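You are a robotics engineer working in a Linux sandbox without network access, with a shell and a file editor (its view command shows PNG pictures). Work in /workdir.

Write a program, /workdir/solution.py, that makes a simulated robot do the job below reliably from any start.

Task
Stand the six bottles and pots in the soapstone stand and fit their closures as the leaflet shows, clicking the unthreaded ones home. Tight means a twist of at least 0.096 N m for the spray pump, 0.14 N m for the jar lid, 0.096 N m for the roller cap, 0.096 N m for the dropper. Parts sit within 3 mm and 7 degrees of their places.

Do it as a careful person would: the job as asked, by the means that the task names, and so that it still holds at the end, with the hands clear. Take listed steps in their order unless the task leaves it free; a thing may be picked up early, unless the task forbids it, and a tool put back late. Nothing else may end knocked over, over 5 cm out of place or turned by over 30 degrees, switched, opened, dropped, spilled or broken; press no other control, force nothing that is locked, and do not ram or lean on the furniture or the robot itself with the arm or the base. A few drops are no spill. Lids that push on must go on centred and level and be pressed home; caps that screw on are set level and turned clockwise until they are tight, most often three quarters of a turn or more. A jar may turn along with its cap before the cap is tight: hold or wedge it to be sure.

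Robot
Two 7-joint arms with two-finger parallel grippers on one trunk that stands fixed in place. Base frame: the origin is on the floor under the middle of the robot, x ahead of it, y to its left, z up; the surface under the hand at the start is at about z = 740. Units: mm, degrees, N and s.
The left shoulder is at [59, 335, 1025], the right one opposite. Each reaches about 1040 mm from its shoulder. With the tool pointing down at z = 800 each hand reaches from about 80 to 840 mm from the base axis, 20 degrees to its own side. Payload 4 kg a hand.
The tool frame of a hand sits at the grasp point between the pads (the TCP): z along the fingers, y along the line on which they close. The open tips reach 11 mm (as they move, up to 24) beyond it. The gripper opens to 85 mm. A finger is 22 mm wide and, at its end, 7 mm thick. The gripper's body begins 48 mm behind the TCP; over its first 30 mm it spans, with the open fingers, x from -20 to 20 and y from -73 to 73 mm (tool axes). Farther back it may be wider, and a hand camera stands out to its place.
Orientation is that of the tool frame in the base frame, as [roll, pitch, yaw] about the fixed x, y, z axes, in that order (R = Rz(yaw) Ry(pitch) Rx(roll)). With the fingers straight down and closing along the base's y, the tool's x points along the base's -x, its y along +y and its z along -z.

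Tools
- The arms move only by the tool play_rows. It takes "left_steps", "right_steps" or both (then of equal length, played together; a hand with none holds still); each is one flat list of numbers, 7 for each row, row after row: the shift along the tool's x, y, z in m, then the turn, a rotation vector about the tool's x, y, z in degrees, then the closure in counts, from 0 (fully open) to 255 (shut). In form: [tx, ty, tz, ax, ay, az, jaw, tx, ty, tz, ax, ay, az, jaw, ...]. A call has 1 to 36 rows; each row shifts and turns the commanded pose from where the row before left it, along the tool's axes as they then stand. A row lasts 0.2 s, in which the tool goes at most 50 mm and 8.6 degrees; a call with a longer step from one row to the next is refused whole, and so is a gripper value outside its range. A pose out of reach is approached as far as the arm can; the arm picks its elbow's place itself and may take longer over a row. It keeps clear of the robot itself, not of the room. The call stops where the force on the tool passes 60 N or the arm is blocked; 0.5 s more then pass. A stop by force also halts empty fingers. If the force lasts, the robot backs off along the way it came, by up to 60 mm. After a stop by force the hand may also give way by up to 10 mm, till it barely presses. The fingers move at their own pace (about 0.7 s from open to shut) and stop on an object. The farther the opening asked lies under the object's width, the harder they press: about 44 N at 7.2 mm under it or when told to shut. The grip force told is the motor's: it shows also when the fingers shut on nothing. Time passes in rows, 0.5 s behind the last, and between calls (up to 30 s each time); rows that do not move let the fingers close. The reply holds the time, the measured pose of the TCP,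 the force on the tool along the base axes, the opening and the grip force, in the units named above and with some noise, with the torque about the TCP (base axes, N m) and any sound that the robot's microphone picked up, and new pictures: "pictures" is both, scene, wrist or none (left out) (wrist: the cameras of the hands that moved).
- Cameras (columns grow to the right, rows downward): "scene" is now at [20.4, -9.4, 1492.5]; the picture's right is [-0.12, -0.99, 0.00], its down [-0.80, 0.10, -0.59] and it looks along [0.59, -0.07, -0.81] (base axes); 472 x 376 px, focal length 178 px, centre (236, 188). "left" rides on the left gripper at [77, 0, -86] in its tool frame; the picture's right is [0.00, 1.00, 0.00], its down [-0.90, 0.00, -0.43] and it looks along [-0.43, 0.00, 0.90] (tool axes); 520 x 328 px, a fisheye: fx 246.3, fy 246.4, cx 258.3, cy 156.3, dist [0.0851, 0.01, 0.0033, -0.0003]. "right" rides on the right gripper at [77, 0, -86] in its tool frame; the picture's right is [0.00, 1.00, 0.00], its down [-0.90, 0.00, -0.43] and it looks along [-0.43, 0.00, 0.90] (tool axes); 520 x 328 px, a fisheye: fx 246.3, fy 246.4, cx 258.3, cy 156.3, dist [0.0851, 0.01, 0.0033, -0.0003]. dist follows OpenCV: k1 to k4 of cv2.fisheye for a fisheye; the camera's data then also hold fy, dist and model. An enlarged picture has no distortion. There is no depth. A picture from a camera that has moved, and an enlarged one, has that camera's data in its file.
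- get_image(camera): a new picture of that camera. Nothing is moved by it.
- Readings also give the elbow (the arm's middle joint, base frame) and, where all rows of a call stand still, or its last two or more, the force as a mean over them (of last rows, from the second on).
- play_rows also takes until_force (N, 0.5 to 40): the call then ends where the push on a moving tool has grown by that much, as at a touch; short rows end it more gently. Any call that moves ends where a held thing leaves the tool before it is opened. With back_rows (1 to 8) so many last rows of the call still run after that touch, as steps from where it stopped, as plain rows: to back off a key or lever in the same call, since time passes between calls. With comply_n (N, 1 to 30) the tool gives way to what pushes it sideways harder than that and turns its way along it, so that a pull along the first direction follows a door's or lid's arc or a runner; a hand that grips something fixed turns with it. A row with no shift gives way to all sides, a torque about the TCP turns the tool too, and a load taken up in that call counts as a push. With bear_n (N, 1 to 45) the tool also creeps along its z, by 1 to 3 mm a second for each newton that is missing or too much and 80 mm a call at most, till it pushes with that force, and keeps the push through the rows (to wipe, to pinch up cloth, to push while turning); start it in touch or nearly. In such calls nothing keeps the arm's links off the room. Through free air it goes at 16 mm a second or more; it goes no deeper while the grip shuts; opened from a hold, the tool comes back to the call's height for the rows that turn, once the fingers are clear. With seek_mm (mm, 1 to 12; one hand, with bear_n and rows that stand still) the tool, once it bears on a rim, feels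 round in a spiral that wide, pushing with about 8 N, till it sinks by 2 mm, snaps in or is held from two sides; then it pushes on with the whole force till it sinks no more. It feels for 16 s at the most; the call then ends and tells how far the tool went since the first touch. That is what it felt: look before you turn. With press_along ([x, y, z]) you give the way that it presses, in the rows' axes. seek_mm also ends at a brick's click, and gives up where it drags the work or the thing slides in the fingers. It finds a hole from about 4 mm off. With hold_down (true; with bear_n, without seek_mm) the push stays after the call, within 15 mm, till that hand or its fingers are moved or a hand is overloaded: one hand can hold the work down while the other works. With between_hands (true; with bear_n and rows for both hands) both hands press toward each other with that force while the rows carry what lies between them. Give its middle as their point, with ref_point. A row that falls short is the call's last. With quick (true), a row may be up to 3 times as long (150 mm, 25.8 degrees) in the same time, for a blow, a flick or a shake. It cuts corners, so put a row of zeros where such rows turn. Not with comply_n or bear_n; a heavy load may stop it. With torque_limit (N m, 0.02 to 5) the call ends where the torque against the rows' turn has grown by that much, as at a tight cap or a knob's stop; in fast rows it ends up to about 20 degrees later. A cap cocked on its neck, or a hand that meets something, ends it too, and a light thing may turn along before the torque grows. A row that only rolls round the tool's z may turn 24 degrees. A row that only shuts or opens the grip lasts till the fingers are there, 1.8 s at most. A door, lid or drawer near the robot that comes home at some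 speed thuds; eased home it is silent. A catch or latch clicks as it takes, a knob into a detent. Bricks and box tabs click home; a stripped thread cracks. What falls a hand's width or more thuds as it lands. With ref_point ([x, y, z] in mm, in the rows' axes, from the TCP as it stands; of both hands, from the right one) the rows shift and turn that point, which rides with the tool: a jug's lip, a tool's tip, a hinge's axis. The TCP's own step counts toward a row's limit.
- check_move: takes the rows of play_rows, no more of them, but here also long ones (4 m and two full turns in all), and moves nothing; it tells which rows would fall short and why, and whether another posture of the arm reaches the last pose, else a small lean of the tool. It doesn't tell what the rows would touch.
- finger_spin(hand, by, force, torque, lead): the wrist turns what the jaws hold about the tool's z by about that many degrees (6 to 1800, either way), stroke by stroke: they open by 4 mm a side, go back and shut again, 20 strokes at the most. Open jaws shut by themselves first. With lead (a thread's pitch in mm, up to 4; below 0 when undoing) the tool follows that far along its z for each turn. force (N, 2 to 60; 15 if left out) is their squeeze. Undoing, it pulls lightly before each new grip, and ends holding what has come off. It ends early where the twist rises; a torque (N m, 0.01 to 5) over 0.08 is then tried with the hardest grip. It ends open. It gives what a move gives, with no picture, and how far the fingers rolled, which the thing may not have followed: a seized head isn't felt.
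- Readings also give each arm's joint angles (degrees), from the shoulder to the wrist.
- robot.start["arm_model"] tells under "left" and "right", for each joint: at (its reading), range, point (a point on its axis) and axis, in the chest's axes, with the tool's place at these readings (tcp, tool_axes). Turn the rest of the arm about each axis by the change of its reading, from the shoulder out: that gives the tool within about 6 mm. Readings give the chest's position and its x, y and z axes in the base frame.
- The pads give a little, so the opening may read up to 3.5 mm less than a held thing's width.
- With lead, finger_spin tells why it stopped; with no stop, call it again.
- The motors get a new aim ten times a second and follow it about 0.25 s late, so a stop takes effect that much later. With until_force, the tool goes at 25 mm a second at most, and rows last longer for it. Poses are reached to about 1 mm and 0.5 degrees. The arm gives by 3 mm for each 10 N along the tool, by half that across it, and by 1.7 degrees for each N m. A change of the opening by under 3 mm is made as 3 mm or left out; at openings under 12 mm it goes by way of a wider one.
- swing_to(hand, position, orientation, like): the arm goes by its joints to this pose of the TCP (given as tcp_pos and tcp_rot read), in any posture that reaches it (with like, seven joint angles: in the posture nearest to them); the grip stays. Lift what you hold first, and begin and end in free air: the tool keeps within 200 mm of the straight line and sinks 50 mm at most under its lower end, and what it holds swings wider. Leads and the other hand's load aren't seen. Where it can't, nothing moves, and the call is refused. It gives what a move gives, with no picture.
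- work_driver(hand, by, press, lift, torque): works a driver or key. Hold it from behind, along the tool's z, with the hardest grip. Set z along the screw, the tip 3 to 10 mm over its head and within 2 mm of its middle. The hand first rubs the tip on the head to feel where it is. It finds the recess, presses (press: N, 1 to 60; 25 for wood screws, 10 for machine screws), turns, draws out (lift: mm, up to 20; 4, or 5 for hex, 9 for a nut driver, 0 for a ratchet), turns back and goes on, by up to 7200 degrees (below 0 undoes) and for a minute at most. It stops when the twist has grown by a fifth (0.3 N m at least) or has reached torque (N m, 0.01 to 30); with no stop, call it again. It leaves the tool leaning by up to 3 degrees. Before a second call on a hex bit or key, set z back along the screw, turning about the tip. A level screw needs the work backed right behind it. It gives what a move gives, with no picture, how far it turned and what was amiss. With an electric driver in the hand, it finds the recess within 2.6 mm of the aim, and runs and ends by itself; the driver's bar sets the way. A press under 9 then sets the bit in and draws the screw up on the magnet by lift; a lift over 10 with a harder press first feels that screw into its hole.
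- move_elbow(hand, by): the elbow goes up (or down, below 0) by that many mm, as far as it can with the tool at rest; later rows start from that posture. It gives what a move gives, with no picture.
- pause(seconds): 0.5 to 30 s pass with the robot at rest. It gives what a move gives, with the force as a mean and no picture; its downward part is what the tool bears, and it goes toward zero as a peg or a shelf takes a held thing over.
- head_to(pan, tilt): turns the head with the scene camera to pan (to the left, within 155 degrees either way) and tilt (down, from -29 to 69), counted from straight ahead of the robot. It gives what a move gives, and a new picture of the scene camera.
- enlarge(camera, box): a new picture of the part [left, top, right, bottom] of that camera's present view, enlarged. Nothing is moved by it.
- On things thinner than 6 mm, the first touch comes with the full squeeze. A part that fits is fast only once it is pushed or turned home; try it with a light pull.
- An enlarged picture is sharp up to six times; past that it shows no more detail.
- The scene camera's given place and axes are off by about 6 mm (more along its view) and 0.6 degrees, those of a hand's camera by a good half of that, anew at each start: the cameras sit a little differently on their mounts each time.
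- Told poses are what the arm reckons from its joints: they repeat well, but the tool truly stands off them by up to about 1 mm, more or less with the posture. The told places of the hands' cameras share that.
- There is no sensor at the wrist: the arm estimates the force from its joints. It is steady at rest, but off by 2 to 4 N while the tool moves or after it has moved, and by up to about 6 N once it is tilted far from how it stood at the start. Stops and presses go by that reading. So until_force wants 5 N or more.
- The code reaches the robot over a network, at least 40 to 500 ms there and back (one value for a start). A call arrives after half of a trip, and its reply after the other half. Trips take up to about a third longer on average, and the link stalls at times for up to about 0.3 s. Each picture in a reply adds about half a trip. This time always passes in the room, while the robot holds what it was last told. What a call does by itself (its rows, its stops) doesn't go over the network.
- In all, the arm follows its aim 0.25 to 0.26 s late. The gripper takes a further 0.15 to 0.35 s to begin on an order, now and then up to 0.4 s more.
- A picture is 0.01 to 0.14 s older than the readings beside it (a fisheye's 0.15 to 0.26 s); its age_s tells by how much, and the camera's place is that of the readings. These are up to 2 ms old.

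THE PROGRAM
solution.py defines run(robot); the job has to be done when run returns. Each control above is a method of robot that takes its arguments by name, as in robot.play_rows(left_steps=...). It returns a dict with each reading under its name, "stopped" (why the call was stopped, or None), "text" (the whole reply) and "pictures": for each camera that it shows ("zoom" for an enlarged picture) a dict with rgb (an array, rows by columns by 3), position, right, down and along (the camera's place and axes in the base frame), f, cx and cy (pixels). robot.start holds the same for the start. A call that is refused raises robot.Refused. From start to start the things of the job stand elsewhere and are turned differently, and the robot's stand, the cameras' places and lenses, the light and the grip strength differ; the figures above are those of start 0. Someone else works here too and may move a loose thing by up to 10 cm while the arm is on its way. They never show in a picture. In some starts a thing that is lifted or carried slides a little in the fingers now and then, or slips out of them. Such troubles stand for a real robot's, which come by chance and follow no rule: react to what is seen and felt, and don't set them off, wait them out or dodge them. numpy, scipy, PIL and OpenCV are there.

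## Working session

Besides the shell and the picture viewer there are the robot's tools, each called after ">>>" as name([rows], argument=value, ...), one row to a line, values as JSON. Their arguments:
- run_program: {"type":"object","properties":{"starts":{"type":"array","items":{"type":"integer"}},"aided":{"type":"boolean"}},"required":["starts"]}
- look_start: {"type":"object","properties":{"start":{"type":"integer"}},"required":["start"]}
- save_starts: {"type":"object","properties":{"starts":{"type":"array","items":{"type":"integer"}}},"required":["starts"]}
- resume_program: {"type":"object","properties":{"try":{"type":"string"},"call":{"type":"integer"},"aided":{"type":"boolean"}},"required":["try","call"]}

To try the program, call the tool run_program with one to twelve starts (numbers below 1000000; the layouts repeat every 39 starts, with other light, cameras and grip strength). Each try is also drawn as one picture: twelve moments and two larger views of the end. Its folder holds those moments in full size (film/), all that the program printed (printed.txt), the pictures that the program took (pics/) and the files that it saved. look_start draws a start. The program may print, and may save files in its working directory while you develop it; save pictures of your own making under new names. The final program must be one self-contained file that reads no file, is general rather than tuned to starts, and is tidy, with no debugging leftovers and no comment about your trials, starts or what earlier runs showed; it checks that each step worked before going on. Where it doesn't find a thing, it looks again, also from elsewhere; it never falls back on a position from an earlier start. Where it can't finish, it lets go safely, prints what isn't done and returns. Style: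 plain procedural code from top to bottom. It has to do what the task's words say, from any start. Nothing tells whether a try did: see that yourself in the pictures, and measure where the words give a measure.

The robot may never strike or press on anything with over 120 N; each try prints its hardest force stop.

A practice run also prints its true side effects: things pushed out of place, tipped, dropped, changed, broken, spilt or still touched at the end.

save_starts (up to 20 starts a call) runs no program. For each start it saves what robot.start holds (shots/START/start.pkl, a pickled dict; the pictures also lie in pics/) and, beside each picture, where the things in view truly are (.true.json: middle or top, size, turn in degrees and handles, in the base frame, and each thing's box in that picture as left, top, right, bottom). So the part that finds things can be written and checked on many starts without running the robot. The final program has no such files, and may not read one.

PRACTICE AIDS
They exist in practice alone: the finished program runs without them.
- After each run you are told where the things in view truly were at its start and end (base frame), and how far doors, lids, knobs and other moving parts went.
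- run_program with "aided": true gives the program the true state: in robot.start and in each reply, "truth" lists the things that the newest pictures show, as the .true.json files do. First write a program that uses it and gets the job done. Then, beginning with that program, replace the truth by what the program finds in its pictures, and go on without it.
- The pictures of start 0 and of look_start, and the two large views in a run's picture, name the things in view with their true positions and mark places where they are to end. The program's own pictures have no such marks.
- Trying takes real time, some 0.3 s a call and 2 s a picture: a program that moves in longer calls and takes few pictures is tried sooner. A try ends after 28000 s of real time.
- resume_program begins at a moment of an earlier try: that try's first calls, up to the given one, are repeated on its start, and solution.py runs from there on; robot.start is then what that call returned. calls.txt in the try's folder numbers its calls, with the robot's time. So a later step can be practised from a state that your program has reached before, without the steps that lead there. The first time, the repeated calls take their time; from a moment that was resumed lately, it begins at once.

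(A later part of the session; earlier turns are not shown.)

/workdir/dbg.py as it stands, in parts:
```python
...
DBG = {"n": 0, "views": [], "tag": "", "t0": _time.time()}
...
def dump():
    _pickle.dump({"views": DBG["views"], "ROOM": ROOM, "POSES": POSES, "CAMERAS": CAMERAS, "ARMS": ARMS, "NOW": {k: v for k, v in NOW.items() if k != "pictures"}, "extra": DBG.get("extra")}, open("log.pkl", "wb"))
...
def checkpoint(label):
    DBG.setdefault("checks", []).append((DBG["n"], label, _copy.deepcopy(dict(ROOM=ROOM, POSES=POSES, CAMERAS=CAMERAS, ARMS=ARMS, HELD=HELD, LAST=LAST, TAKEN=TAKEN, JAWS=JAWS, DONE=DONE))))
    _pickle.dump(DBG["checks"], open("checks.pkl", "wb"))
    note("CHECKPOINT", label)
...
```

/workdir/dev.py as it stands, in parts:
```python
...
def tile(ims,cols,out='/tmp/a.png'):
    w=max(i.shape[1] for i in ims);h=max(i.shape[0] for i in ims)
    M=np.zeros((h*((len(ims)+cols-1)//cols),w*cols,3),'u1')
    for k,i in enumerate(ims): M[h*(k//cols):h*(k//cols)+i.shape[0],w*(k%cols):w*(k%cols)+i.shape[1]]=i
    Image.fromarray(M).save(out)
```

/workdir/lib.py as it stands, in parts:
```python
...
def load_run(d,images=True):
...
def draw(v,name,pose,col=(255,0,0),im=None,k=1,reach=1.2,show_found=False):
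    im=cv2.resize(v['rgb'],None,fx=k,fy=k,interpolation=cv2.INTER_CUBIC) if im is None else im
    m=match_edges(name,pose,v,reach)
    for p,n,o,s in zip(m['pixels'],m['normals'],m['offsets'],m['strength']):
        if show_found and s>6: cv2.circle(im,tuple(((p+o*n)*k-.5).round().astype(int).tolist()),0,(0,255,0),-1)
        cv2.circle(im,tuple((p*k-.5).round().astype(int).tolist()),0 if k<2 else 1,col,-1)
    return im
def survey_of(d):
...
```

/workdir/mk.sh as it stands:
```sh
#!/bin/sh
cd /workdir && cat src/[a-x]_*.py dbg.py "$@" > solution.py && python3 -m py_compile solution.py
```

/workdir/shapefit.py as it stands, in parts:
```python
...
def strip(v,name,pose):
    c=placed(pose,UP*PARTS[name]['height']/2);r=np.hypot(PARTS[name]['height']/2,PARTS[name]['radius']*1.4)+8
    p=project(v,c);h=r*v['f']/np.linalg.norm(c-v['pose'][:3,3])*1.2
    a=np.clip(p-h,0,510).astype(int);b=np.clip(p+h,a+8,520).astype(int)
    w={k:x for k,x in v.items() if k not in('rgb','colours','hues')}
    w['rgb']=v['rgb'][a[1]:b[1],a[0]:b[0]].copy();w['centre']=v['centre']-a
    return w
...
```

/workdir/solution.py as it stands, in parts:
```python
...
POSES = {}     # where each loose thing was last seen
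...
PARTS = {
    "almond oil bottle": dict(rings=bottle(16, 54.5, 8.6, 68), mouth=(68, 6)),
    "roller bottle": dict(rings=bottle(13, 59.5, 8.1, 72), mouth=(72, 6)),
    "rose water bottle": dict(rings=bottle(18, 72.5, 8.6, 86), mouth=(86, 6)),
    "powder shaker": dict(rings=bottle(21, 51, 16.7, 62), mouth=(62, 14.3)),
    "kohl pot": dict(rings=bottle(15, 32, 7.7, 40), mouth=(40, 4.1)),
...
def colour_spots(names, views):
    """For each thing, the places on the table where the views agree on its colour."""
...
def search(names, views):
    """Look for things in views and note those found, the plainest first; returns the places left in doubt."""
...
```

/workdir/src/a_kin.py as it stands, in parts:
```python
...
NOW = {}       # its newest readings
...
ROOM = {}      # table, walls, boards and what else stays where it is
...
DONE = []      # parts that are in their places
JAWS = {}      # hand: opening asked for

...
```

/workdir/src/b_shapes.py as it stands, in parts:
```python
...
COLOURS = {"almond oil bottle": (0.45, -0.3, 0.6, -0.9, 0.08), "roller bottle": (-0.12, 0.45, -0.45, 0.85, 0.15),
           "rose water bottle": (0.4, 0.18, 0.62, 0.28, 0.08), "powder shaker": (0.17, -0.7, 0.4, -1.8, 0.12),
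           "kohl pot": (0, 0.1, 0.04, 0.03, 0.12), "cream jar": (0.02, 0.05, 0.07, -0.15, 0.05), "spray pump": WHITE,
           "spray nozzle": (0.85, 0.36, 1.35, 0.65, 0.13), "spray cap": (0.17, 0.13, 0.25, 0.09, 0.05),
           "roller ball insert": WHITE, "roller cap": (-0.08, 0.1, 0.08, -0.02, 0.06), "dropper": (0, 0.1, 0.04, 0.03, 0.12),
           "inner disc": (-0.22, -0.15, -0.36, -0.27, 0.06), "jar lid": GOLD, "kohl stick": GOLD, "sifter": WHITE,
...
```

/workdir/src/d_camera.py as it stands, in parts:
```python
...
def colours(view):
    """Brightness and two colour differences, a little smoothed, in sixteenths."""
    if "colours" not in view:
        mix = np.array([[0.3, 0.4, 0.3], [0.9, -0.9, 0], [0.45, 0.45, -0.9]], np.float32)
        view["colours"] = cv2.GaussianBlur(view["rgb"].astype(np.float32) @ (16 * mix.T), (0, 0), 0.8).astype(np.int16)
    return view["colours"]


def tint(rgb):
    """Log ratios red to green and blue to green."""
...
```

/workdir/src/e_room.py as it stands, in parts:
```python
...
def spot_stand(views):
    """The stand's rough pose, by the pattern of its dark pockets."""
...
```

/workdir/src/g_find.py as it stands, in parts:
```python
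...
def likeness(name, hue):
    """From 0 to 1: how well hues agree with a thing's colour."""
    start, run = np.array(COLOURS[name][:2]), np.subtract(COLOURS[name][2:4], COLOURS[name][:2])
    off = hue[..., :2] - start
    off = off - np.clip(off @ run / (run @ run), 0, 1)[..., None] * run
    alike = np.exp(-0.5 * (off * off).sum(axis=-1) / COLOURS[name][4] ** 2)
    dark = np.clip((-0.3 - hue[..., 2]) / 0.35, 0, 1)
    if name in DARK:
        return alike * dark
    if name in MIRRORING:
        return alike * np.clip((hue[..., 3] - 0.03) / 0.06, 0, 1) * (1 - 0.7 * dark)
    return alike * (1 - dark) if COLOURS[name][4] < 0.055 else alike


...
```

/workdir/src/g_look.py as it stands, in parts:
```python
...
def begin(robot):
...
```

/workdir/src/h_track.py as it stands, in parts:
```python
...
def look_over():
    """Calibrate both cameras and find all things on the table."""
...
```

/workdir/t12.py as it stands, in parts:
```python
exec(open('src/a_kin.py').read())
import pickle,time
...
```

```bash
cd /workdir && tail -n 22 runs/010_start0/solution.py | cut -c1-160; cat > t45.py <<'E'
import resource
exec(open('lib.py').read())
r=lambda t:print(t,resource.getrusage(0).ru_maxrss//1024,flush=True)
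r('lib');L,V=survey_of('010_start9');r('load');print(len(V),V[0]['rgb'].shape,len(L['views']))
t=time.time();s=colour_spots(list(PARTS),V);r('spots');F=search(list(PARTS),V);r('search');print(time.time()-t,len(POSES))
E
OMP_NUM_THREADS=1 python3 t45.py
```

```text
def dump():
    _pickle.dump({"views": DBG["views"], "ROOM": ROOM, "POSES": POSES, "CAMERAS": CAMERAS, "ARMS": ARMS, "NOW": {k: v for k, v in NOW.items() if k != "pictures"
_Setback_init = Setback.__init__
def _init(self, *a):
    _Setback_init(self, *a)
    open("setbacks.txt", "a").write(f"{DBG['n']} {NOW.get('time_s')} {a}\n")
Setback.__init__ = _init
def run(robot):
    try:
        DBG["tag"] = "room"
        begin(robot)
        print(ROOM["low"], ROOM["high"], [p[:2, 3] for p in ROOM["boards"].values()], POSES["stand"][:3, 3], NOW["time_s"])
        for hand in HANDS:
            DBG["tag"] = "cal"
            calibrate(hand)
            t = NOW["time_s"]
            DBG["tag"] = "survey"
            n = len(survey(hand))
            rest(hand)
            print(n, t, NOW["time_s"], round(_time.time() - DBG["t0"]), round(_time.process_time()))
    finally:
        dump()
lib 95
load 250
48 (520, 520, 3) 65
spots 325
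search 325
21.048019886016846 22
```

```bash
cd /workdir && python3 - <<'E'
import re
def sub(f,a,b):
    s=open(f).read();assert s.count(a)==1,(f,a,s.count(a));open(f,'w').write(s.replace(a,b))
sub('src/d_camera.py','''(0, 0), 0.8).astype(np.int16)
    return view["colours"]''','''(0, 0), 0.8).astype(np.int16)
        RECENT.append(view)
        if len(RECENT) > 10:
            del RECENT.pop(0)["colours"]
    return view["colours"]''')
sub('src/a_kin.py','''JAWS = {} ''','''RECENT = []    # the views whose colours are kept at hand
JAWS = {} ''')
sub('src/g_find.py','''    start, run = np.array(COLOURS[name][:2]), np.subtract(COLOURS[name][2:4], COLOURS[name][:2])
    off = hue[..., :2] - start
''','''    start, end = np.float32(COLOURS[name][:4]).reshape(2, 2)
    off, run = hue[..., :2] - start, end - start
''')
E
cat > ed.py <<'E'
def sub(f,a,b):
    f='/workdir/src/'+f if not f.startswith('/') else f
    s=open(f).read();assert s.count(a)==1,(f,a[:60],s.count(a));open(f,'w').write(s.replace(a,b))
def func(f,name,new):
    import re
    f='/workdir/src/'+f;s=open(f).read()
    m=re.search(r'^def '+name+r'\(.*?(?=^\n\n\S|\Z)',s,re.S|re.M);assert m,(f,name)
    open(f,'w').write(s[:m.start()]+new.strip('\n')+'\n'+s[m.end():])
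E
OMP_NUM_THREADS=1 python3 t45.py
cat > x7.py <<'E'
def run(robot):
    import resource
    try:
        DBG["tag"] = "room"
        begin(robot)
        DBG["tag"] = "survey"
        look_over()
        checkpoint("begin almond oil bottle")
        print("missing", [n for n in PARTS if n not in POSES], round(NOW["time_s"]), round(_time.process_time()), resource.getrusage(0).ru_maxrss // 1024)
    finally:
        dump()
E
./mk.sh x7.py
```

```text
lib 95
load 175
48 (520, 520, 3) 65
spots 239
search 247
26.727171421051025 22
```

>>> run_program(starts=[1,2,4,5,7,8,11,12,13,15,16,17])

```text
start 1: the program ran to its end; ended at 203 s after 148 calls; force stops 0; side effects: none; picture: runs/015_start1/film.png
truly, at the start (base frame, mm): soapstone stand middle [589.0, -124.0, 751.0], turned -91.0 degrees; rose water bottle middle [819.0, 130.0, 760.0], turned 72.0 degrees; roller bottle middle [441.0, 295.0, 776.0], turned 134.0 degrees; almond oil bottle middle [695.0, -530.0, 784.0], turned 150.0 degrees; cream jar middle [578.0, 296.0, 767.0], turned 115.0 degrees; kohl pot middle [784.0, -377.0, 763.0], turned -31.0 degrees; powder shaker middle [487.0, -586.0, 769.0], turned 146.0 degrees; inner disc middle [655.0, 169.0, 757.0], turned -167.0 degrees; spray pump middle [700.0, 277.0, 762.0], turned -103.0 degrees; spray nozzle middle [555.0, 157.0, 757.0], turned -104.0 degrees; spray cap middle [716.0, -80.0, 753.0], turned 8.0 degrees; jar lid middle [709.0, 71.0, 762.0], turned 122.0 degrees; roller ball insert middle [508.0, 300.0, 758.0], turned 15.0 degrees; roller cap middle [366.0, 213.0, 752.0], turned 176.0 degrees; dropper middle [592.0, -537.0, 763.0], turned -37.0 degrees; sifter middle [453.0, -483.0, 752.0], turned 83.0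 degrees
truly, at the end (base frame, mm): soapstone stand middle [589.0, -124.0, 751.0], turned -91.0 degrees; rose water bottle middle [819.0, 130.0, 760.0], turned 72.0 degrees; roller bottle middle [441.0, 295.0, 776.0], turned 134.0 degrees; almond oil bottle middle [695.0, -530.0, 784.0], turned 150.0 degrees; cream jar middle [578.0, 296.0, 767.0], turned 115.0 degrees; kohl pot middle [784.0, -377.0, 763.0], turned -31.0 degrees; powder shaker middle [487.0, -586.0, 769.0], turned 146.0 degrees; inner disc middle [655.0, 169.0, 757.0], turned -167.0 degrees; spray pump middle [700.0, 277.0, 762.0], turned -103.0 degrees; spray nozzle middle [555.0, 157.0, 757.0], turned -104.0 degrees; spray cap middle [716.0, -80.0, 753.0], turned 8.0 degrees; jar lid middle [709.0, 71.0, 762.0], turned 122.0 degrees; roller ball insert middle [508.0, 300.0, 758.0], turned 15.0 degrees; roller cap middle [366.0, 213.0, 752.0], turned 176.0 degrees; dropper middle [592.0, -537.0, 763.0], turned -37.0 degrees; sifter middle [453.0, -483.0, 752.0], turned 83.0 degrees
missing [] 202 52 243

start 2: the program ran to its end; ended at 350 s after 255 calls; force stops 0; side effects: none; picture: runs/015_start2/film.png
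truly, at the start (base frame, mm): soapstone stand middle [543.0, -121.0, 751.0], turned 154.0 degrees; rose water bottle middle [713.0, 283.0, 793.0], turned -90.0 degrees; roller bottle middle [439.0, 299.0, 776.0], turned 175.0 degrees; almond oil bottle middle [665.0, -543.0, 784.0], turned -172.0 degrees; cream jar middle [631.0, 296.0, 767.0], turned 151.0 degrees; kohl pot middle [702.0, -374.0, 770.0], turned -91.0 degrees; powder shaker middle [512.0, -421.0, 781.0], turned 110.0 degrees; inner disc middle [643.0, 141.0, 757.0], turned 48.0 degrees; spray pump middle [554.0, 229.0, 762.0], turned -126.0 degrees; spray nozzle middle [757.0, 157.0, 757.0], turned 37.0 degrees; spray cap middle [682.0, 66.0, 763.0], turned 163.0 degrees; jar lid middle [615.0, 59.0, 762.0], turned -148.0 degrees; roller ball insert middle [441.0, 157.0, 748.0], turned 105.0 degrees; roller cap middle [420.0, 94.0, 752.0], turned -157.0 degrees; dropper middle [671.0, -487.0, 762.0], turned -24.0 degrees; sifter middle [414.0, -500.0, 747.0], turned 140.0 degrees
truly, at the end (base frame, mm): soapstone stand middle [543.0, -121.0, 751.0], turned 154.0 degrees; rose water bottle middle [713.0, 283.0, 793.0], turned -90.0 degrees; roller bottle middle [439.0, 299.0, 776.0], turned 175.0 degrees; almond oil bottle middle [665.0, -543.0, 784.0], turned -172.0 degrees; cream jar middle [631.0, 296.0, 767.0], turned 151.0 degrees; kohl pot middle [702.0, -374.0, 770.0], turned -91.0 degrees; powder shaker middle [512.0, -421.0, 781.0], turned 110.0 degrees; inner disc middle [643.0, 141.0, 757.0], turned 48.0 degrees; spray pump middle [554.0, 229.0, 762.0], turned -126.0 degrees; spray nozzle middle [757.0, 157.0, 757.0], turned 37.0 degrees; spray cap middle [682.0, 66.0, 763.0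], turned 163.0 degrees; jar lid middle [615.0, 59.0, 762.0], turned -148.0 degrees; roller ball insert middle [441.0, 157.0, 748.0], turned 105.0 degrees; roller cap middle [420.0, 94.0, 752.0], turned -157.0 degrees; dropper middle [671.0, -487.0, 762.0], turned -24.0 degrees; sifter middle [414.0, -500.0, 747.0], turned 140.0 degrees
missing [] 350 54 293

start 4: the program ran to its end; ended at 208 s after 150 calls; force stops 0; side effects: none; picture: runs/015_start4/film.png
truly, at the start (base frame, mm): soapstone stand middle [580.0, -101.0, 751.0], turned -89.0 degrees; rose water bottle middle [816.0, 201.0, 758.0], turned 84.0 degrees; roller bottle middle [432.0, 318.0, 776.0], turned -19.0 degrees; almond oil bottle middle [599.0, -604.0, 756.0], turned -100.0 degrees; cream jar middle [603.0, 194.0, 767.0], turned 138.0 degrees; kohl pot middle [761.0, -408.0, 770.0], turned -91.0 degrees; powder shaker middle [438.0, -417.0, 771.0], turned 32.0 degrees; inner disc middle [685.0, 202.0, 757.0], turned -10.0 degrees; spray pump middle [765.0, 268.0, 762.0], turned -57.0 degrees; spray nozzle middle [591.0, 361.0, 747.0], turned -64.0 degrees; spray cap middle [707.0, -8.0, 753.0], turned 39.0 degrees; jar lid middle [650.0, 104.0, 762.0], turned -176.0 degrees; roller ball insert middle [435.0, 262.0, 748.0], turned -64.0 degrees; roller cap middle [420.0, 193.0, 752.0], turned 176.0 degrees; dropper middle [683.0, -468.0, 763.0], turned -63.0 degrees; sifter middle [539.0, -417.0, 757.0], turned -94.0 degrees
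truly, at the end (base frame, mm): soapstone stand middle [580.0, -101.0, 751.0], turned -89.0 degrees; rose water bottle middle [816.0, 201.0, 758.0], turned 84.0 degrees; roller bottle middle [432.0, 318.0, 776.0], turned -19.0 degrees; almond oil bottle middle [599.0, -604.0, 756.0], turned -100.0 degrees; cream jar middle [603.0, 194.0, 767.0], turned 138.0 degrees; kohl pot middle [761.0, -408.0, 770.0], turned -91.0 degrees; powder shaker middle [438.0, -417.0, 771.0], turned 32.0 degrees; inner disc middle [685.0, 202.0, 757.0], turned -10.0 degrees; spray pump middle [765.0, 268.0, 762.0], turned -57.0 degrees; spray nozzle middle [591.0, 361.0, 747.0], turned -64.0 degrees; spray cap middle [707.0, -8.0, 753.0], turned 39.0 degrees; jar lid middle [650.0, 104.0, 762.0], turned -176.0 degrees; roller ball insert middle [435.0, 262.0, 748.0], turned -64.0 degrees; roller cap middle [420.0, 193.0, 752.0], turned 176.0 degrees; dropper middle [683.0, -468.0, 763.0], turned -63.0 degrees; sifter middle [539.0, -417.0, 757.0], turned -94.0 degrees
missing [] 207 49 244

start 5: the program ran to its end; ended at 210 s after 147 calls; force stops 0; side effects: none; picture: runs/015_start5/film.png
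truly, at the start (base frame, mm): soapstone stand middle [579.0, -122.0, 751.0], turned 17.0 degrees; rose water bottle middle [597.0, 158.0, 793.0], turned 140.0 degrees; roller bottle middle [475.0, 285.0, 786.0], turned 180.0 degrees; almond oil bottle middle [688.0, -445.0, 784.0], turned -137.0 degrees; cream jar middle [567.0, 305.0, 767.0], turned 126.0 degrees; kohl pot middle [721.0, -357.0, 770.0], turned 75.0 degrees; powder shaker middle [421.0, -436.0, 771.0], turned -150.0 degrees; inner disc middle [658.0, 334.0, 754.0], turned -91.0 degrees; spray pump middle [689.0, 234.0, 762.0], turned 175.0 degrees; spray nozzle middle [631.0, 236.0, 757.0], turned -177.0 degrees; spray cap middle [678.0, 33.0, 753.0], turned -142.0 degrees; jar lid middle [590.0, 71.0, 762.0], turned 149.0 degrees; roller ball insert middle [431.0, 86.0, 748.0], turned -106.0 degrees; roller cap middle [411.0, 129.0, 752.0], turned 157.0 degrees; dropper middle [693.0, -524.0, 763.0], turned 55.0 degrees; sifter middle [498.0, -530.0, 757.0], turned 33.0 degrees
truly, at the end (base frame, mm): soapstone stand middle [579.0, -122.0, 751.0], turned 17.0 degrees; rose water bottle middle [597.0, 158.0, 793.0], turned 140.0 degrees; roller bottle middle [475.0, 285.0, 786.0], turned 180.0 degrees; almond oil bottle middle [688.0, -445.0, 784.0], turned -137.0 degrees; cream jar middle [567.0, 305.0, 767.0], turned 126.0 degrees; kohl pot middle [721.0, -357.0, 770.0], turned 75.0 degrees; powder shaker middle [421.0, -436.0, 771.0], turned -150.0 degrees; inner disc middle [658.0, 334.0, 754.0], turned -91.0 degrees; spray pump middle [689.0, 234.0, 762.0], turned 175.0 degrees; spray nozzle middle [631.0, 236.0, 757.0], turned -177.0 degrees; spray cap middle [678.0, 33.0, 753.0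], turned -142.0 degrees; jar lid middle [590.0, 71.0, 762.0], turned 149.0 degrees; roller ball insert middle [431.0, 86.0, 748.0], turned -106.0 degrees; roller cap middle [411.0, 129.0, 752.0], turned 157.0 degrees; dropper middle [693.0, -524.0, 763.0], turned 55.0 degrees; sifter middle [498.0, -530.0, 757.0], turned 33.0 degrees
missing [] 209 68 237

start 7: the program ran to its end; ended at 211 s after 147 calls; force stops 0; side effects: none; picture: runs/015_start7/film.png
truly, at the start (base frame, mm): soapstone stand middle [577.0, -106.0, 751.0], turned -88.0 degrees; rose water bottle middle [827.0, 275.0, 758.0], turned 11.0 degrees; roller bottle middle [420.0, 175.0, 776.0], turned -1.0 degrees; almond oil bottle middle [593.0, -455.0, 784.0], turned 76.0 degrees; cream jar middle [600.0, 310.0, 767.0], turned 31.0 degrees; kohl pot middle [651.0, -354.0, 770.0], turned 75.0 degrees; powder shaker middle [480.0, -541.0, 781.0], turned -12.0 degrees; inner disc middle [570.0, 235.0, 757.0], turned 136.0 degrees; spray pump middle [701.0, 286.0, 762.0], turned -15.0 degrees; spray nozzle middle [740.0, 181.0, 757.0], turned -55.0 degrees; spray cap middle [693.0, -189.0, 753.0], turned 136.0 degrees; jar lid middle [587.0, 85.0, 762.0], turned 163.0 degrees; roller ball insert middle [510.0, 141.0, 758.0], turned -121.0 degrees; roller cap middle [468.0, 116.0, 762.0], turned -15.0 degrees; dropper middle [570.0, -505.0, 763.0], turned 87.0 degrees; sifter middle [421.0, -441.0, 747.0], turned 146.0 degrees
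truly, at the end (base frame, mm): soapstone stand middle [577.0, -106.0, 751.0], turned -88.0 degrees; rose water bottle middle [827.0, 275.0, 758.0], turned 11.0 degrees; roller bottle middle [420.0, 175.0, 776.0], turned -1.0 degrees; almond oil bottle middle [593.0, -455.0, 784.0], turned 76.0 degrees; cream jar middle [600.0, 310.0, 767.0], turned 31.0 degrees; kohl pot middle [651.0, -354.0, 770.0], turned 75.0 degrees; powder shaker middle [480.0, -541.0, 781.0], turned -12.0 degrees; inner disc middle [570.0, 235.0, 757.0], turned 136.0 degrees; spray pump middle [701.0, 286.0, 762.0], turned -15.0 degrees; spray nozzle middle [740.0, 181.0, 757.0], turned -55.0 degrees; spray cap middle [693.0, -189.0, 753.0], turned 136.0 degrees; jar lid middle [587.0, 85.0, 762.0], turned 163.0 degrees; roller ball insert middle [510.0, 141.0, 758.0], turned -121.0 degrees; roller cap middle [468.0, 116.0, 762.0], turned -15.0 degrees; dropper middle [570.0, -505.0, 763.0], turned 87.0 degrees; sifter middle [421.0, -441.0, 747.0], turned 146.0 degrees
missing [] 210 40 236

start 8: the program crashed; ended at 123 s after 78 calls; force stops 0; side effects: none; picture: runs/015_start8/film.png
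truly, at the start (base frame, mm): soapstone stand middle [522.0, -134.0, 751.0], turned 18.0 degrees; rose water bottle middle [737.0, 287.0, 793.0], turned -108.0 degrees; roller bottle middle [540.0, 259.0, 786.0], turned -162.0 degrees; almond oil bottle middle [564.0, -530.0, 784.0], turned -89.0 degrees; cream jar middle [610.0, 325.0, 767.0], turned 77.0 degrees; kohl pot middle [602.0, -348.0, 770.0], turned 127.0 degrees; powder shaker middle [483.0, -584.0, 775.0], turned 80.0 degrees; inner disc middle [707.0, 117.0, 757.0], turned 68.0 degrees; spray pump middle [757.0, 204.0, 762.0], turned -62.0 degrees; spray nozzle middle [665.0, 214.0, 757.0], turned 58.0 degrees; spray cap middle [696.0, -152.0, 753.0], turned -71.0 degrees; jar lid middle [728.0, -34.0, 752.0], turned 22.0 degrees; roller ball insert middle [423.0, 216.0, 748.0], turned -37.0 degrees; roller cap middle [515.0, 323.0, 762.0], turned 178.0 degrees; dropper middle [587.0, -459.0, 763.0], turned 132.0 degrees; sifter middle [545.0, -288.0, 757.0], turned 71.0 degrees
truly, at the end (base frame, mm): soapstone stand middle [522.0, -134.0, 751.0], turned 18.0 degrees; rose water bottle middle [737.0, 287.0, 793.0], turned -108.0 degrees; roller bottle middle [540.0, 259.0, 786.0], turned -162.0 degrees; almond oil bottle middle [564.0, -530.0, 784.0], turned -89.0 degrees; cream jar middle [610.0, 325.0, 767.0], turned 77.0 degrees; kohl pot middle [602.0, -348.0, 770.0], turned 127.0 degrees; powder shaker middle [483.0, -584.0, 775.0], turned 80.0 degrees; inner disc middle [707.0, 117.0, 757.0], turned 68.0 degrees; spray pump middle [757.0, 204.0, 762.0], turned -62.0 degrees; spray nozzle middle [665.0, 214.0, 757.0], turned 58.0 degrees; spray cap middle [696.0, -152.0, 753.0], turned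 -71.0 degrees; jar lid middle [728.0, -34.0, 752.0], turned 22.0 degrees; roller ball insert middle [423.0, 216.0, 748.0], turned -37.0 degrees; roller cap middle [515.0, 323.0, 762.0], turned 178.0 degrees; dropper middle [587.0, -459.0, 763.0], turned 132.0 degrees; sifter middle [545.0, -288.0, 757.0], turned 71.0 degrees
Traceback (most recent call last):
  File "solution.py", line 2147, in run
    look_over()
    ~~~~~~~~~^^
  File "solution.py", line 1505, in look_over
    calibrate(hand, close + wide)
    ~~~~~~~~~^^^^^^^^^^^^^^^^^^^^
  File "solution.py", line 1278, in calibrate
    raise Setback(f"the {hand} camera does not see the stand well")
<run_path>.Setback: the left camera does not see the stand well

start 11: the program ran to its end; ended at 196 s after 153 calls; force stops 0; side effects: none; picture: runs/015_start11/film.png
truly, at the start (base frame, mm): soapstone stand middle [518.0, -144.0, 751.0], turned -159.0 degrees; rose water bottle middle [711.0, 314.0, 793.0], turned 79.0 degrees; roller bottle middle [446.0, 270.0, 776.0], turned 120.0 degrees; almond oil bottle middle [728.0, -594.0, 756.0], turned 86.0 degrees; cream jar middle [558.0, 113.0, 767.0], turned 27.0 degrees; kohl pot middle [733.0, -372.0, 770.0], turned -5.0 degrees; powder shaker middle [411.0, -418.0, 761.0], turned 0.0 degrees; inner disc middle [581.0, 279.0, 757.0], turned 139.0 degrees; spray pump middle [685.0, 259.0, 762.0], turned -1.0 degrees; spray nozzle middle [772.0, 141.0, 747.0], turned -71.0 degrees; spray cap middle [629.0, 86.0, 763.0], turned 125.0 degrees; jar lid middle [715.0, -68.0, 752.0], turned -100.0 degrees; roller ball insert middle [435.0, 89.0, 748.0], turned 156.0 degrees; roller cap middle [425.0, 157.0, 752.0], turned 161.0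 degrees; dropper middle [675.0, -501.0, 762.0], turned 0.0 degrees; sifter middle [432.0, -526.0, 747.0], turned 78.0 degrees
truly, at the end (base frame, mm): soapstone stand middle [518.0, -144.0, 751.0], turned -159.0 degrees; rose water bottle middle [711.0, 314.0, 793.0], turned 79.0 degrees; roller bottle middle [446.0, 270.0, 776.0], turned 120.0 degrees; almond oil bottle middle [728.0, -594.0, 756.0], turned 86.0 degrees; cream jar middle [558.0, 113.0, 767.0], turned 27.0 degrees; kohl pot middle [733.0, -372.0, 770.0], turned -5.0 degrees; powder shaker middle [411.0, -418.0, 761.0], turned 0.0 degrees; inner disc middle [581.0, 279.0, 757.0], turned 139.0 degrees; spray pump middle [685.0, 259.0, 762.0], turned -1.0 degrees; spray nozzle middle [772.0, 141.0, 747.0], turned -71.0 degrees; spray cap middle [629.0, 86.0, 763.0], turned 125.0 degrees; jar lid middle [715.0, -68.0, 752.0], turned -100.0 degrees; roller ball insert middle [435.0, 89.0, 748.0], turned 156.0 degrees; roller cap middle [425.0, 157.0, 752.0], turned 161.0 degrees; dropper middle [675.0, -501.0, 762.0], turned 0.0 degrees; sifter middle [432.0, -526.0, 747.0], turned 78.0 degrees
missing [] 196 42 248

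start 12: the program ran to its end; ended at 236 s after 148 calls; force stops 0; side effects: none; picture: runs/015_start12/film.png
truly, at the start (base frame, mm): soapstone stand middle [576.0, -136.0, 751.0], turned 178.0 degrees; rose water bottle middle [685.0, 238.0, 793.0], turned 178.0 degrees; roller bottle middle [434.0, 158.0, 776.0], turned -54.0 degrees; almond oil bottle middle [603.0, -530.0, 784.0], turned 88.0 degrees; cream jar middle [573.0, 232.0, 767.0], turned -172.0 degrees; kohl pot middle [693.0, -353.0, 770.0], turned 81.0 degrees; powder shaker middle [504.0, -507.0, 781.0], turned -64.0 degrees; inner disc middle [697.0, 332.0, 754.0], turned -54.0 degrees; spray pump middle [763.0, 333.0, 752.0], turned -86.0 degrees; spray nozzle middle [775.0, 167.0, 747.0], turned -98.0 degrees; spray cap middle [753.0, -41.0, 753.0], turned 90.0 degrees; jar lid middle [600.0, 70.0, 762.0], turned 42.0 degrees; roller ball insert middle [418.0, 223.0, 748.0], turned -33.0 degrees; roller cap middle [523.0, 142.0, 762.0], turned 5.0 degrees; dropper middle [806.0, -426.0, 753.0], turned -161.0 degrees; sifter middle [419.0, -507.0, 747.0], turned 142.0 degrees
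truly, at the end (base frame, mm): soapstone stand middle [576.0, -136.0, 751.0], turned 178.0 degrees; rose water bottle middle [685.0, 238.0, 793.0], turned 178.0 degrees; roller bottle middle [434.0, 158.0, 776.0], turned -54.0 degrees; almond oil bottle middle [603.0, -530.0, 784.0], turned 88.0 degrees; cream jar middle [573.0, 232.0, 767.0], turned -172.0 degrees; kohl pot middle [693.0, -353.0, 770.0], turned 81.0 degrees; powder shaker middle [504.0, -507.0, 781.0], turned -64.0 degrees; inner disc middle [697.0, 332.0, 754.0], turned -54.0 degrees; spray pump middle [763.0, 333.0, 752.0], turned -86.0 degrees; spray nozzle middle [775.0, 167.0, 747.0], turned -98.0 degrees; spray cap middle [753.0, -41.0, 753.0], turned 90.0 degrees; jar lid middle [600.0, 70.0, 762.0], turned 42.0 degrees; roller ball insert middle [418.0, 223.0, 748.0], turned -33.0 degrees; roller cap middle [523.0, 142.0, 762.0], turned 5.0 degrees; dropper middle [806.0, -426.0, 753.0], turned -161.0 degrees; sifter middle [419.0, -507.0, 747.0], turned 142.0 degrees
missing [] 235 41 237

start 13: the program ran to its end; ended at 231 s after 149 calls; force stops 0; side effects: none; picture: runs/015_start13/film.png
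truly, at the start (base frame, mm): soapstone stand middle [531.0, -105.0, 751.0], turned 105.0 degrees; rose water bottle middle [696.0, 186.0, 793.0], turned -139.0 degrees; roller bottle middle [432.0, 256.0, 776.0], turned 93.0 degrees; almond oil bottle middle [818.0, -494.0, 756.0], turned -2.0 degrees; cream jar middle [647.0, 335.0, 765.0], turned -154.0 degrees; kohl pot middle [596.0, -404.0, 770.0], turned 0.0 degrees; powder shaker middle [507.0, -440.0, 781.0], turned -4.0 degrees; inner disc middle [608.0, 206.0, 757.0], turned -156.0 degrees; spray pump middle [766.0, 310.0, 752.0], turned 139.0 degrees; spray nozzle middle [748.0, 187.0, 757.0], turned 17.0 degrees; jar lid middle [594.0, 108.0, 762.0], turned 66.0 degrees; roller ball insert middle [537.0, 226.0, 758.0], turned -59.0 degrees; roller cap middle [503.0, 315.0, 762.0], turned 38.0 degrees; dropper middle [634.0, -460.0, 762.0], turned -147.0 degrees; sifter middle [431.0, -498.0, 747.0], turned 62.0 degrees; shaker cap middle [458.0, -370.0, 759.0], turned 156.0 degrees
truly, at the end (base frame, mm): soapstone stand middle [531.0, -105.0, 751.0], turned 105.0 degrees; rose water bottle middle [696.0, 186.0, 793.0], turned -139.0 degrees; roller bottle middle [432.0, 256.0, 776.0], turned 93.0 degrees; almond oil bottle middle [818.0, -494.0, 756.0], turned -2.0 degrees; cream jar middle [647.0, 335.0, 765.0], turned -154.0 degrees; kohl pot middle [596.0, -404.0, 770.0], turned 0.0 degrees; powder shaker middle [507.0, -440.0, 781.0], turned -4.0 degrees; inner disc middle [608.0, 206.0, 757.0], turned -156.0 degrees; spray pump middle [766.0, 310.0, 752.0], turned 139.0 degrees; spray cap middle [748.0, 21.0, 753.0], turned 157.0 degrees; jar lid middle [594.0, 108.0, 762.0], turned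 66.0 degrees; roller ball insert middle [537.0, 226.0, 758.0], turned -59.0 degrees; roller cap middle [503.0, 315.0, 762.0], turned 38.0 degrees; dropper middle [634.0, -460.0, 762.0], turned -147.0 degrees; sifter middle [431.0, -498.0, 747.0], turned 62.0 degrees; shaker cap middle [458.0, -370.0, 759.0], turned 156.0 degrees
missing [] 229 40 240

start 15: the program ran to its end; ended at 188 s after 150 calls; force stops 0; side effects: none; picture: runs/015_start15/film.png
truly, at the start (base frame, mm): soapstone stand middle [522.0, -101.0, 751.0], turned 162.0 degrees; rose water bottle middle [676.0, 305.0, 793.0], turned -33.0 degrees; roller bottle middle [441.0, 229.0, 776.0], turned -22.0 degrees; almond oil bottle middle [575.0, -479.0, 784.0], turned -26.0 degrees; cream jar middle [639.0, 190.0, 767.0], turned 1.0 degrees; kohl pot middle [645.0, -432.0, 770.0], turned 174.0 degrees; powder shaker middle [510.0, -540.0, 781.0], turned 79.0 degrees; inner disc middle [766.0, 286.0, 755.0], turned -64.0 degrees; spray pump middle [571.0, 218.0, 762.0], turned 104.0 degrees; spray nozzle middle [674.0, 255.0, 757.0], turned -53.0 degrees; spray cap middle [727.0, -45.0, 753.0], turned 100.0 degrees; jar lid middle [739.0, -170.0, 752.0], turned 116.0 degrees; roller ball insert middle [516.0, 355.0, 748.0], turned 72.0 degrees; roller cap middle [474.0, 275.0, 762.0], turned -180.0 degrees; dropper middle [565.0, -397.0, 763.0], turned -114.0 degrees; sifter middle [456.0, -455.0, 753.0], turned -99.0 degrees
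truly, at the end (base frame, mm): soapstone stand middle [522.0, -101.0, 751.0], turned 162.0 degrees; rose water bottle middle [676.0, 305.0, 793.0], turned -33.0 degrees; roller bottle middle [441.0, 229.0, 776.0], turned -22.0 degrees; almond oil bottle middle [575.0, -479.0, 784.0], turned -26.0 degrees; cream jar middle [639.0, 190.0, 767.0], turned 1.0 degrees; kohl pot middle [645.0, -432.0, 770.0], turned 174.0 degrees; powder shaker middle [510.0, -540.0, 781.0], turned 79.0 degrees; inner disc middle [766.0, 286.0, 755.0], turned -64.0 degrees; spray pump middle [571.0, 218.0, 762.0], turned 104.0 degrees; spray nozzle middle [674.0, 255.0, 757.0], turned -53.0 degrees; spray cap middle [727.0, -45.0, 753.0], turned 100.0 degrees; jar lid middle [739.0, -170.0, 752.0], turned 116.0 degrees; roller ball insert middle [516.0, 355.0, 748.0], turned 72.0 degrees; roller cap middle [474.0, 275.0, 762.0], turned -180.0 degrees; dropper middle [565.0, -397.0, 763.0], turned -114.0 degrees; sifter middle [456.0, -455.0, 753.0], turned -99.0 degrees
missing [] 188 33 249

start 16: the program ran to its end; ended at 254 s after 153 calls; force stops 0; side effects: none; picture: runs/015_start16/film.png
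truly, at the start (base frame, mm): soapstone stand middle [513.0, -128.0, 751.0], turned -15.0 degrees; rose water bottle middle [672.0, 145.0, 793.0], turned 109.0 degrees; roller bottle middle [442.0, 190.0, 776.0], turned -95.0 degrees; almond oil bottle middle [804.0, -586.0, 756.0], turned -94.0 degrees; cream jar middle [708.0, 261.0, 767.0], turned 156.0 degrees; kohl pot middle [659.0, -422.0, 770.0], turned 21.0 degrees; powder shaker middle [484.0, -520.0, 781.0], turned -40.0 degrees; inner disc middle [767.0, 144.0, 755.0], turned -124.0 degrees; spray pump middle [573.0, 367.0, 753.0], turned 103.0 degrees; spray nozzle middle [747.0, 342.0, 747.0], turned 179.0 degrees; spray cap middle [607.0, 65.0, 763.0], turned -174.0 degrees; jar lid middle [727.0, -21.0, 752.0], turned 84.0 degrees; roller ball insert middle [514.0, 340.0, 749.0], turned 145.0 degrees; roller cap middle [546.0, 138.0, 762.0], turned 164.0 degrees; dropper middle [686.0, -472.0, 762.0], turned 120.0 degrees; sifter middle [424.0, -445.0, 747.0], turned -39.0 degrees
truly, at the end (base frame, mm): soapstone stand middle [513.0, -128.0, 751.0], turned -15.0 degrees; rose water bottle middle [672.0, 145.0, 793.0], turned 109.0 degrees; roller bottle middle [442.0, 190.0, 776.0], turned -95.0 degrees; almond oil bottle middle [804.0, -586.0, 756.0], turned -94.0 degrees; cream jar middle [708.0, 261.0, 767.0], turned 156.0 degrees; kohl pot middle [659.0, -422.0, 770.0], turned 21.0 degrees; powder shaker middle [484.0, -520.0, 781.0], turned -40.0 degrees; inner disc middle [767.0, 144.0, 755.0], turned -124.0 degrees; spray pump middle [573.0, 367.0, 753.0], turned 103.0 degrees; spray nozzle middle [747.0, 342.0, 747.0], turned 179.0 degrees; spray cap middle [607.0, 65.0, 763.0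], turned -174.0 degrees; jar lid middle [727.0, -21.0, 752.0], turned 84.0 degrees; roller ball insert middle [514.0, 340.0, 749.0], turned 145.0 degrees; roller cap middle [546.0, 138.0, 762.0], turned 164.0 degrees; dropper middle [686.0, -472.0, 762.0], turned 120.0 degrees; sifter middle [424.0, -445.0, 747.0], turned -39.0 degrees
missing [] 253 36 240

start 17: the program ran to its end; ended at 204 s after 151 calls; force stops 0; side effects: none; picture: runs/015_start17/film.png
truly, at the start (base frame, mm): soapstone stand middle [579.0, -103.0, 751.0], turned -88.0 degrees; rose water bottle middle [743.0, 292.0, 793.0], turned -15.0 degrees; roller bottle middle [439.0, 270.0, 776.0], turned -14.0 degrees; almond oil bottle middle [565.0, -447.0, 784.0], turned 114.0 degrees; cream jar middle [769.0, 206.0, 765.0], turned -18.0 degrees; kohl pot middle [632.0, -413.0, 770.0], turned 46.0 degrees; powder shaker middle [415.0, -438.0, 771.0], turned -118.0 degrees; inner disc middle [681.0, 321.0, 757.0], turned 17.0 degrees; spray pump middle [753.0, 140.0, 762.0], turned -16.0 degrees; spray nozzle middle [648.0, 224.0, 757.0], turned 92.0 degrees; spray cap middle [693.0, -196.0, 753.0], turned -175.0 degrees; jar lid middle [705.0, -98.0, 752.0], turned -108.0 degrees; roller ball insert middle [508.0, 341.0, 748.0], turned 147.0 degrees; roller cap middle [500.0, 89.0, 762.0], turned 90.0 degrees; dropper middle [649.0, -467.0, 762.0], turned -35.0 degrees; sifter middle [535.0, -557.0, 754.0], turned 105.0 degrees
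truly, at the end (base frame, mm): soapstone stand middle [579.0, -103.0, 751.0], turned -88.0 degrees; rose water bottle middle [743.0, 292.0, 793.0], turned -15.0 degrees; roller bottle middle [439.0, 270.0, 776.0], turned -14.0 degrees; almond oil bottle middle [565.0, -447.0, 784.0], turned 114.0 degrees; cream jar middle [769.0, 206.0, 765.0], turned -18.0 degrees; kohl pot middle [632.0, -413.0, 770.0], turned 46.0 degrees; powder shaker middle [415.0, -438.0, 771.0], turned -118.0 degrees; inner disc middle [681.0, 321.0, 757.0], turned 17.0 degrees; spray pump middle [753.0, 140.0, 762.0], turned -16.0 degrees; spray nozzle middle [648.0, 224.0, 757.0], turned 92.0 degrees; spray cap middle [693.0, -196.0, 753.0], turned -175.0 degrees; jar lid middle [705.0, -98.0, 752.0], turned -108.0 degrees; roller ball insert middle [508.0, 341.0, 748.0], turned 147.0 degrees; roller cap middle [500.0, 89.0, 762.0], turned 90.0 degrees; dropper middle [649.0, -467.0, 762.0], turned -35.0 degrees; sifter middle [535.0, -557.0, 754.0], turned 105.0 degrees
missing [] 204 48 246
```

```bash
cd /workdir && cat runs/015_start8/setbacks.txt; cat runs/015_start2/notes.txt | cut -c1-150; python3 - <<'E'
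exec(open('lib.py').read())
L=load_run('015_start8');print(POSES['stand'][:3,3],np.degrees(np.arctan2(POSES['stand'][1,0],POSES['stand'][0,0])),ROOM['low'],ROOM['high'],[b[:2,3] for b in ROOM['boards'].values()])
V=L['views'];print(len(V),spot_stand(V[:4])[0])
tile([cv2.resize(v['rgb'],(300,300)) for v in V[:4]]+[cv2.resize(draw(v,'stand',v['poses']['stand']),(300,300)) for v in V[4:8]],4)
E
```

```text
78 121.8 ('the left camera does not see the stand well',)
155 214s v66 missing (shaker cap)
255 350s v112 inspect shaker cap 0.53 <[ 418.7 -328.4  740. ] t0.0> (0.53 0.53)
255 350s v112 CHECKPOINT begin almond oil bottle
[ 535. -152.  763.] 18.0 [ 180 -872] [1020  472] [array([616., 180.]), array([ 632., -432.])]
35 0.91430074
```

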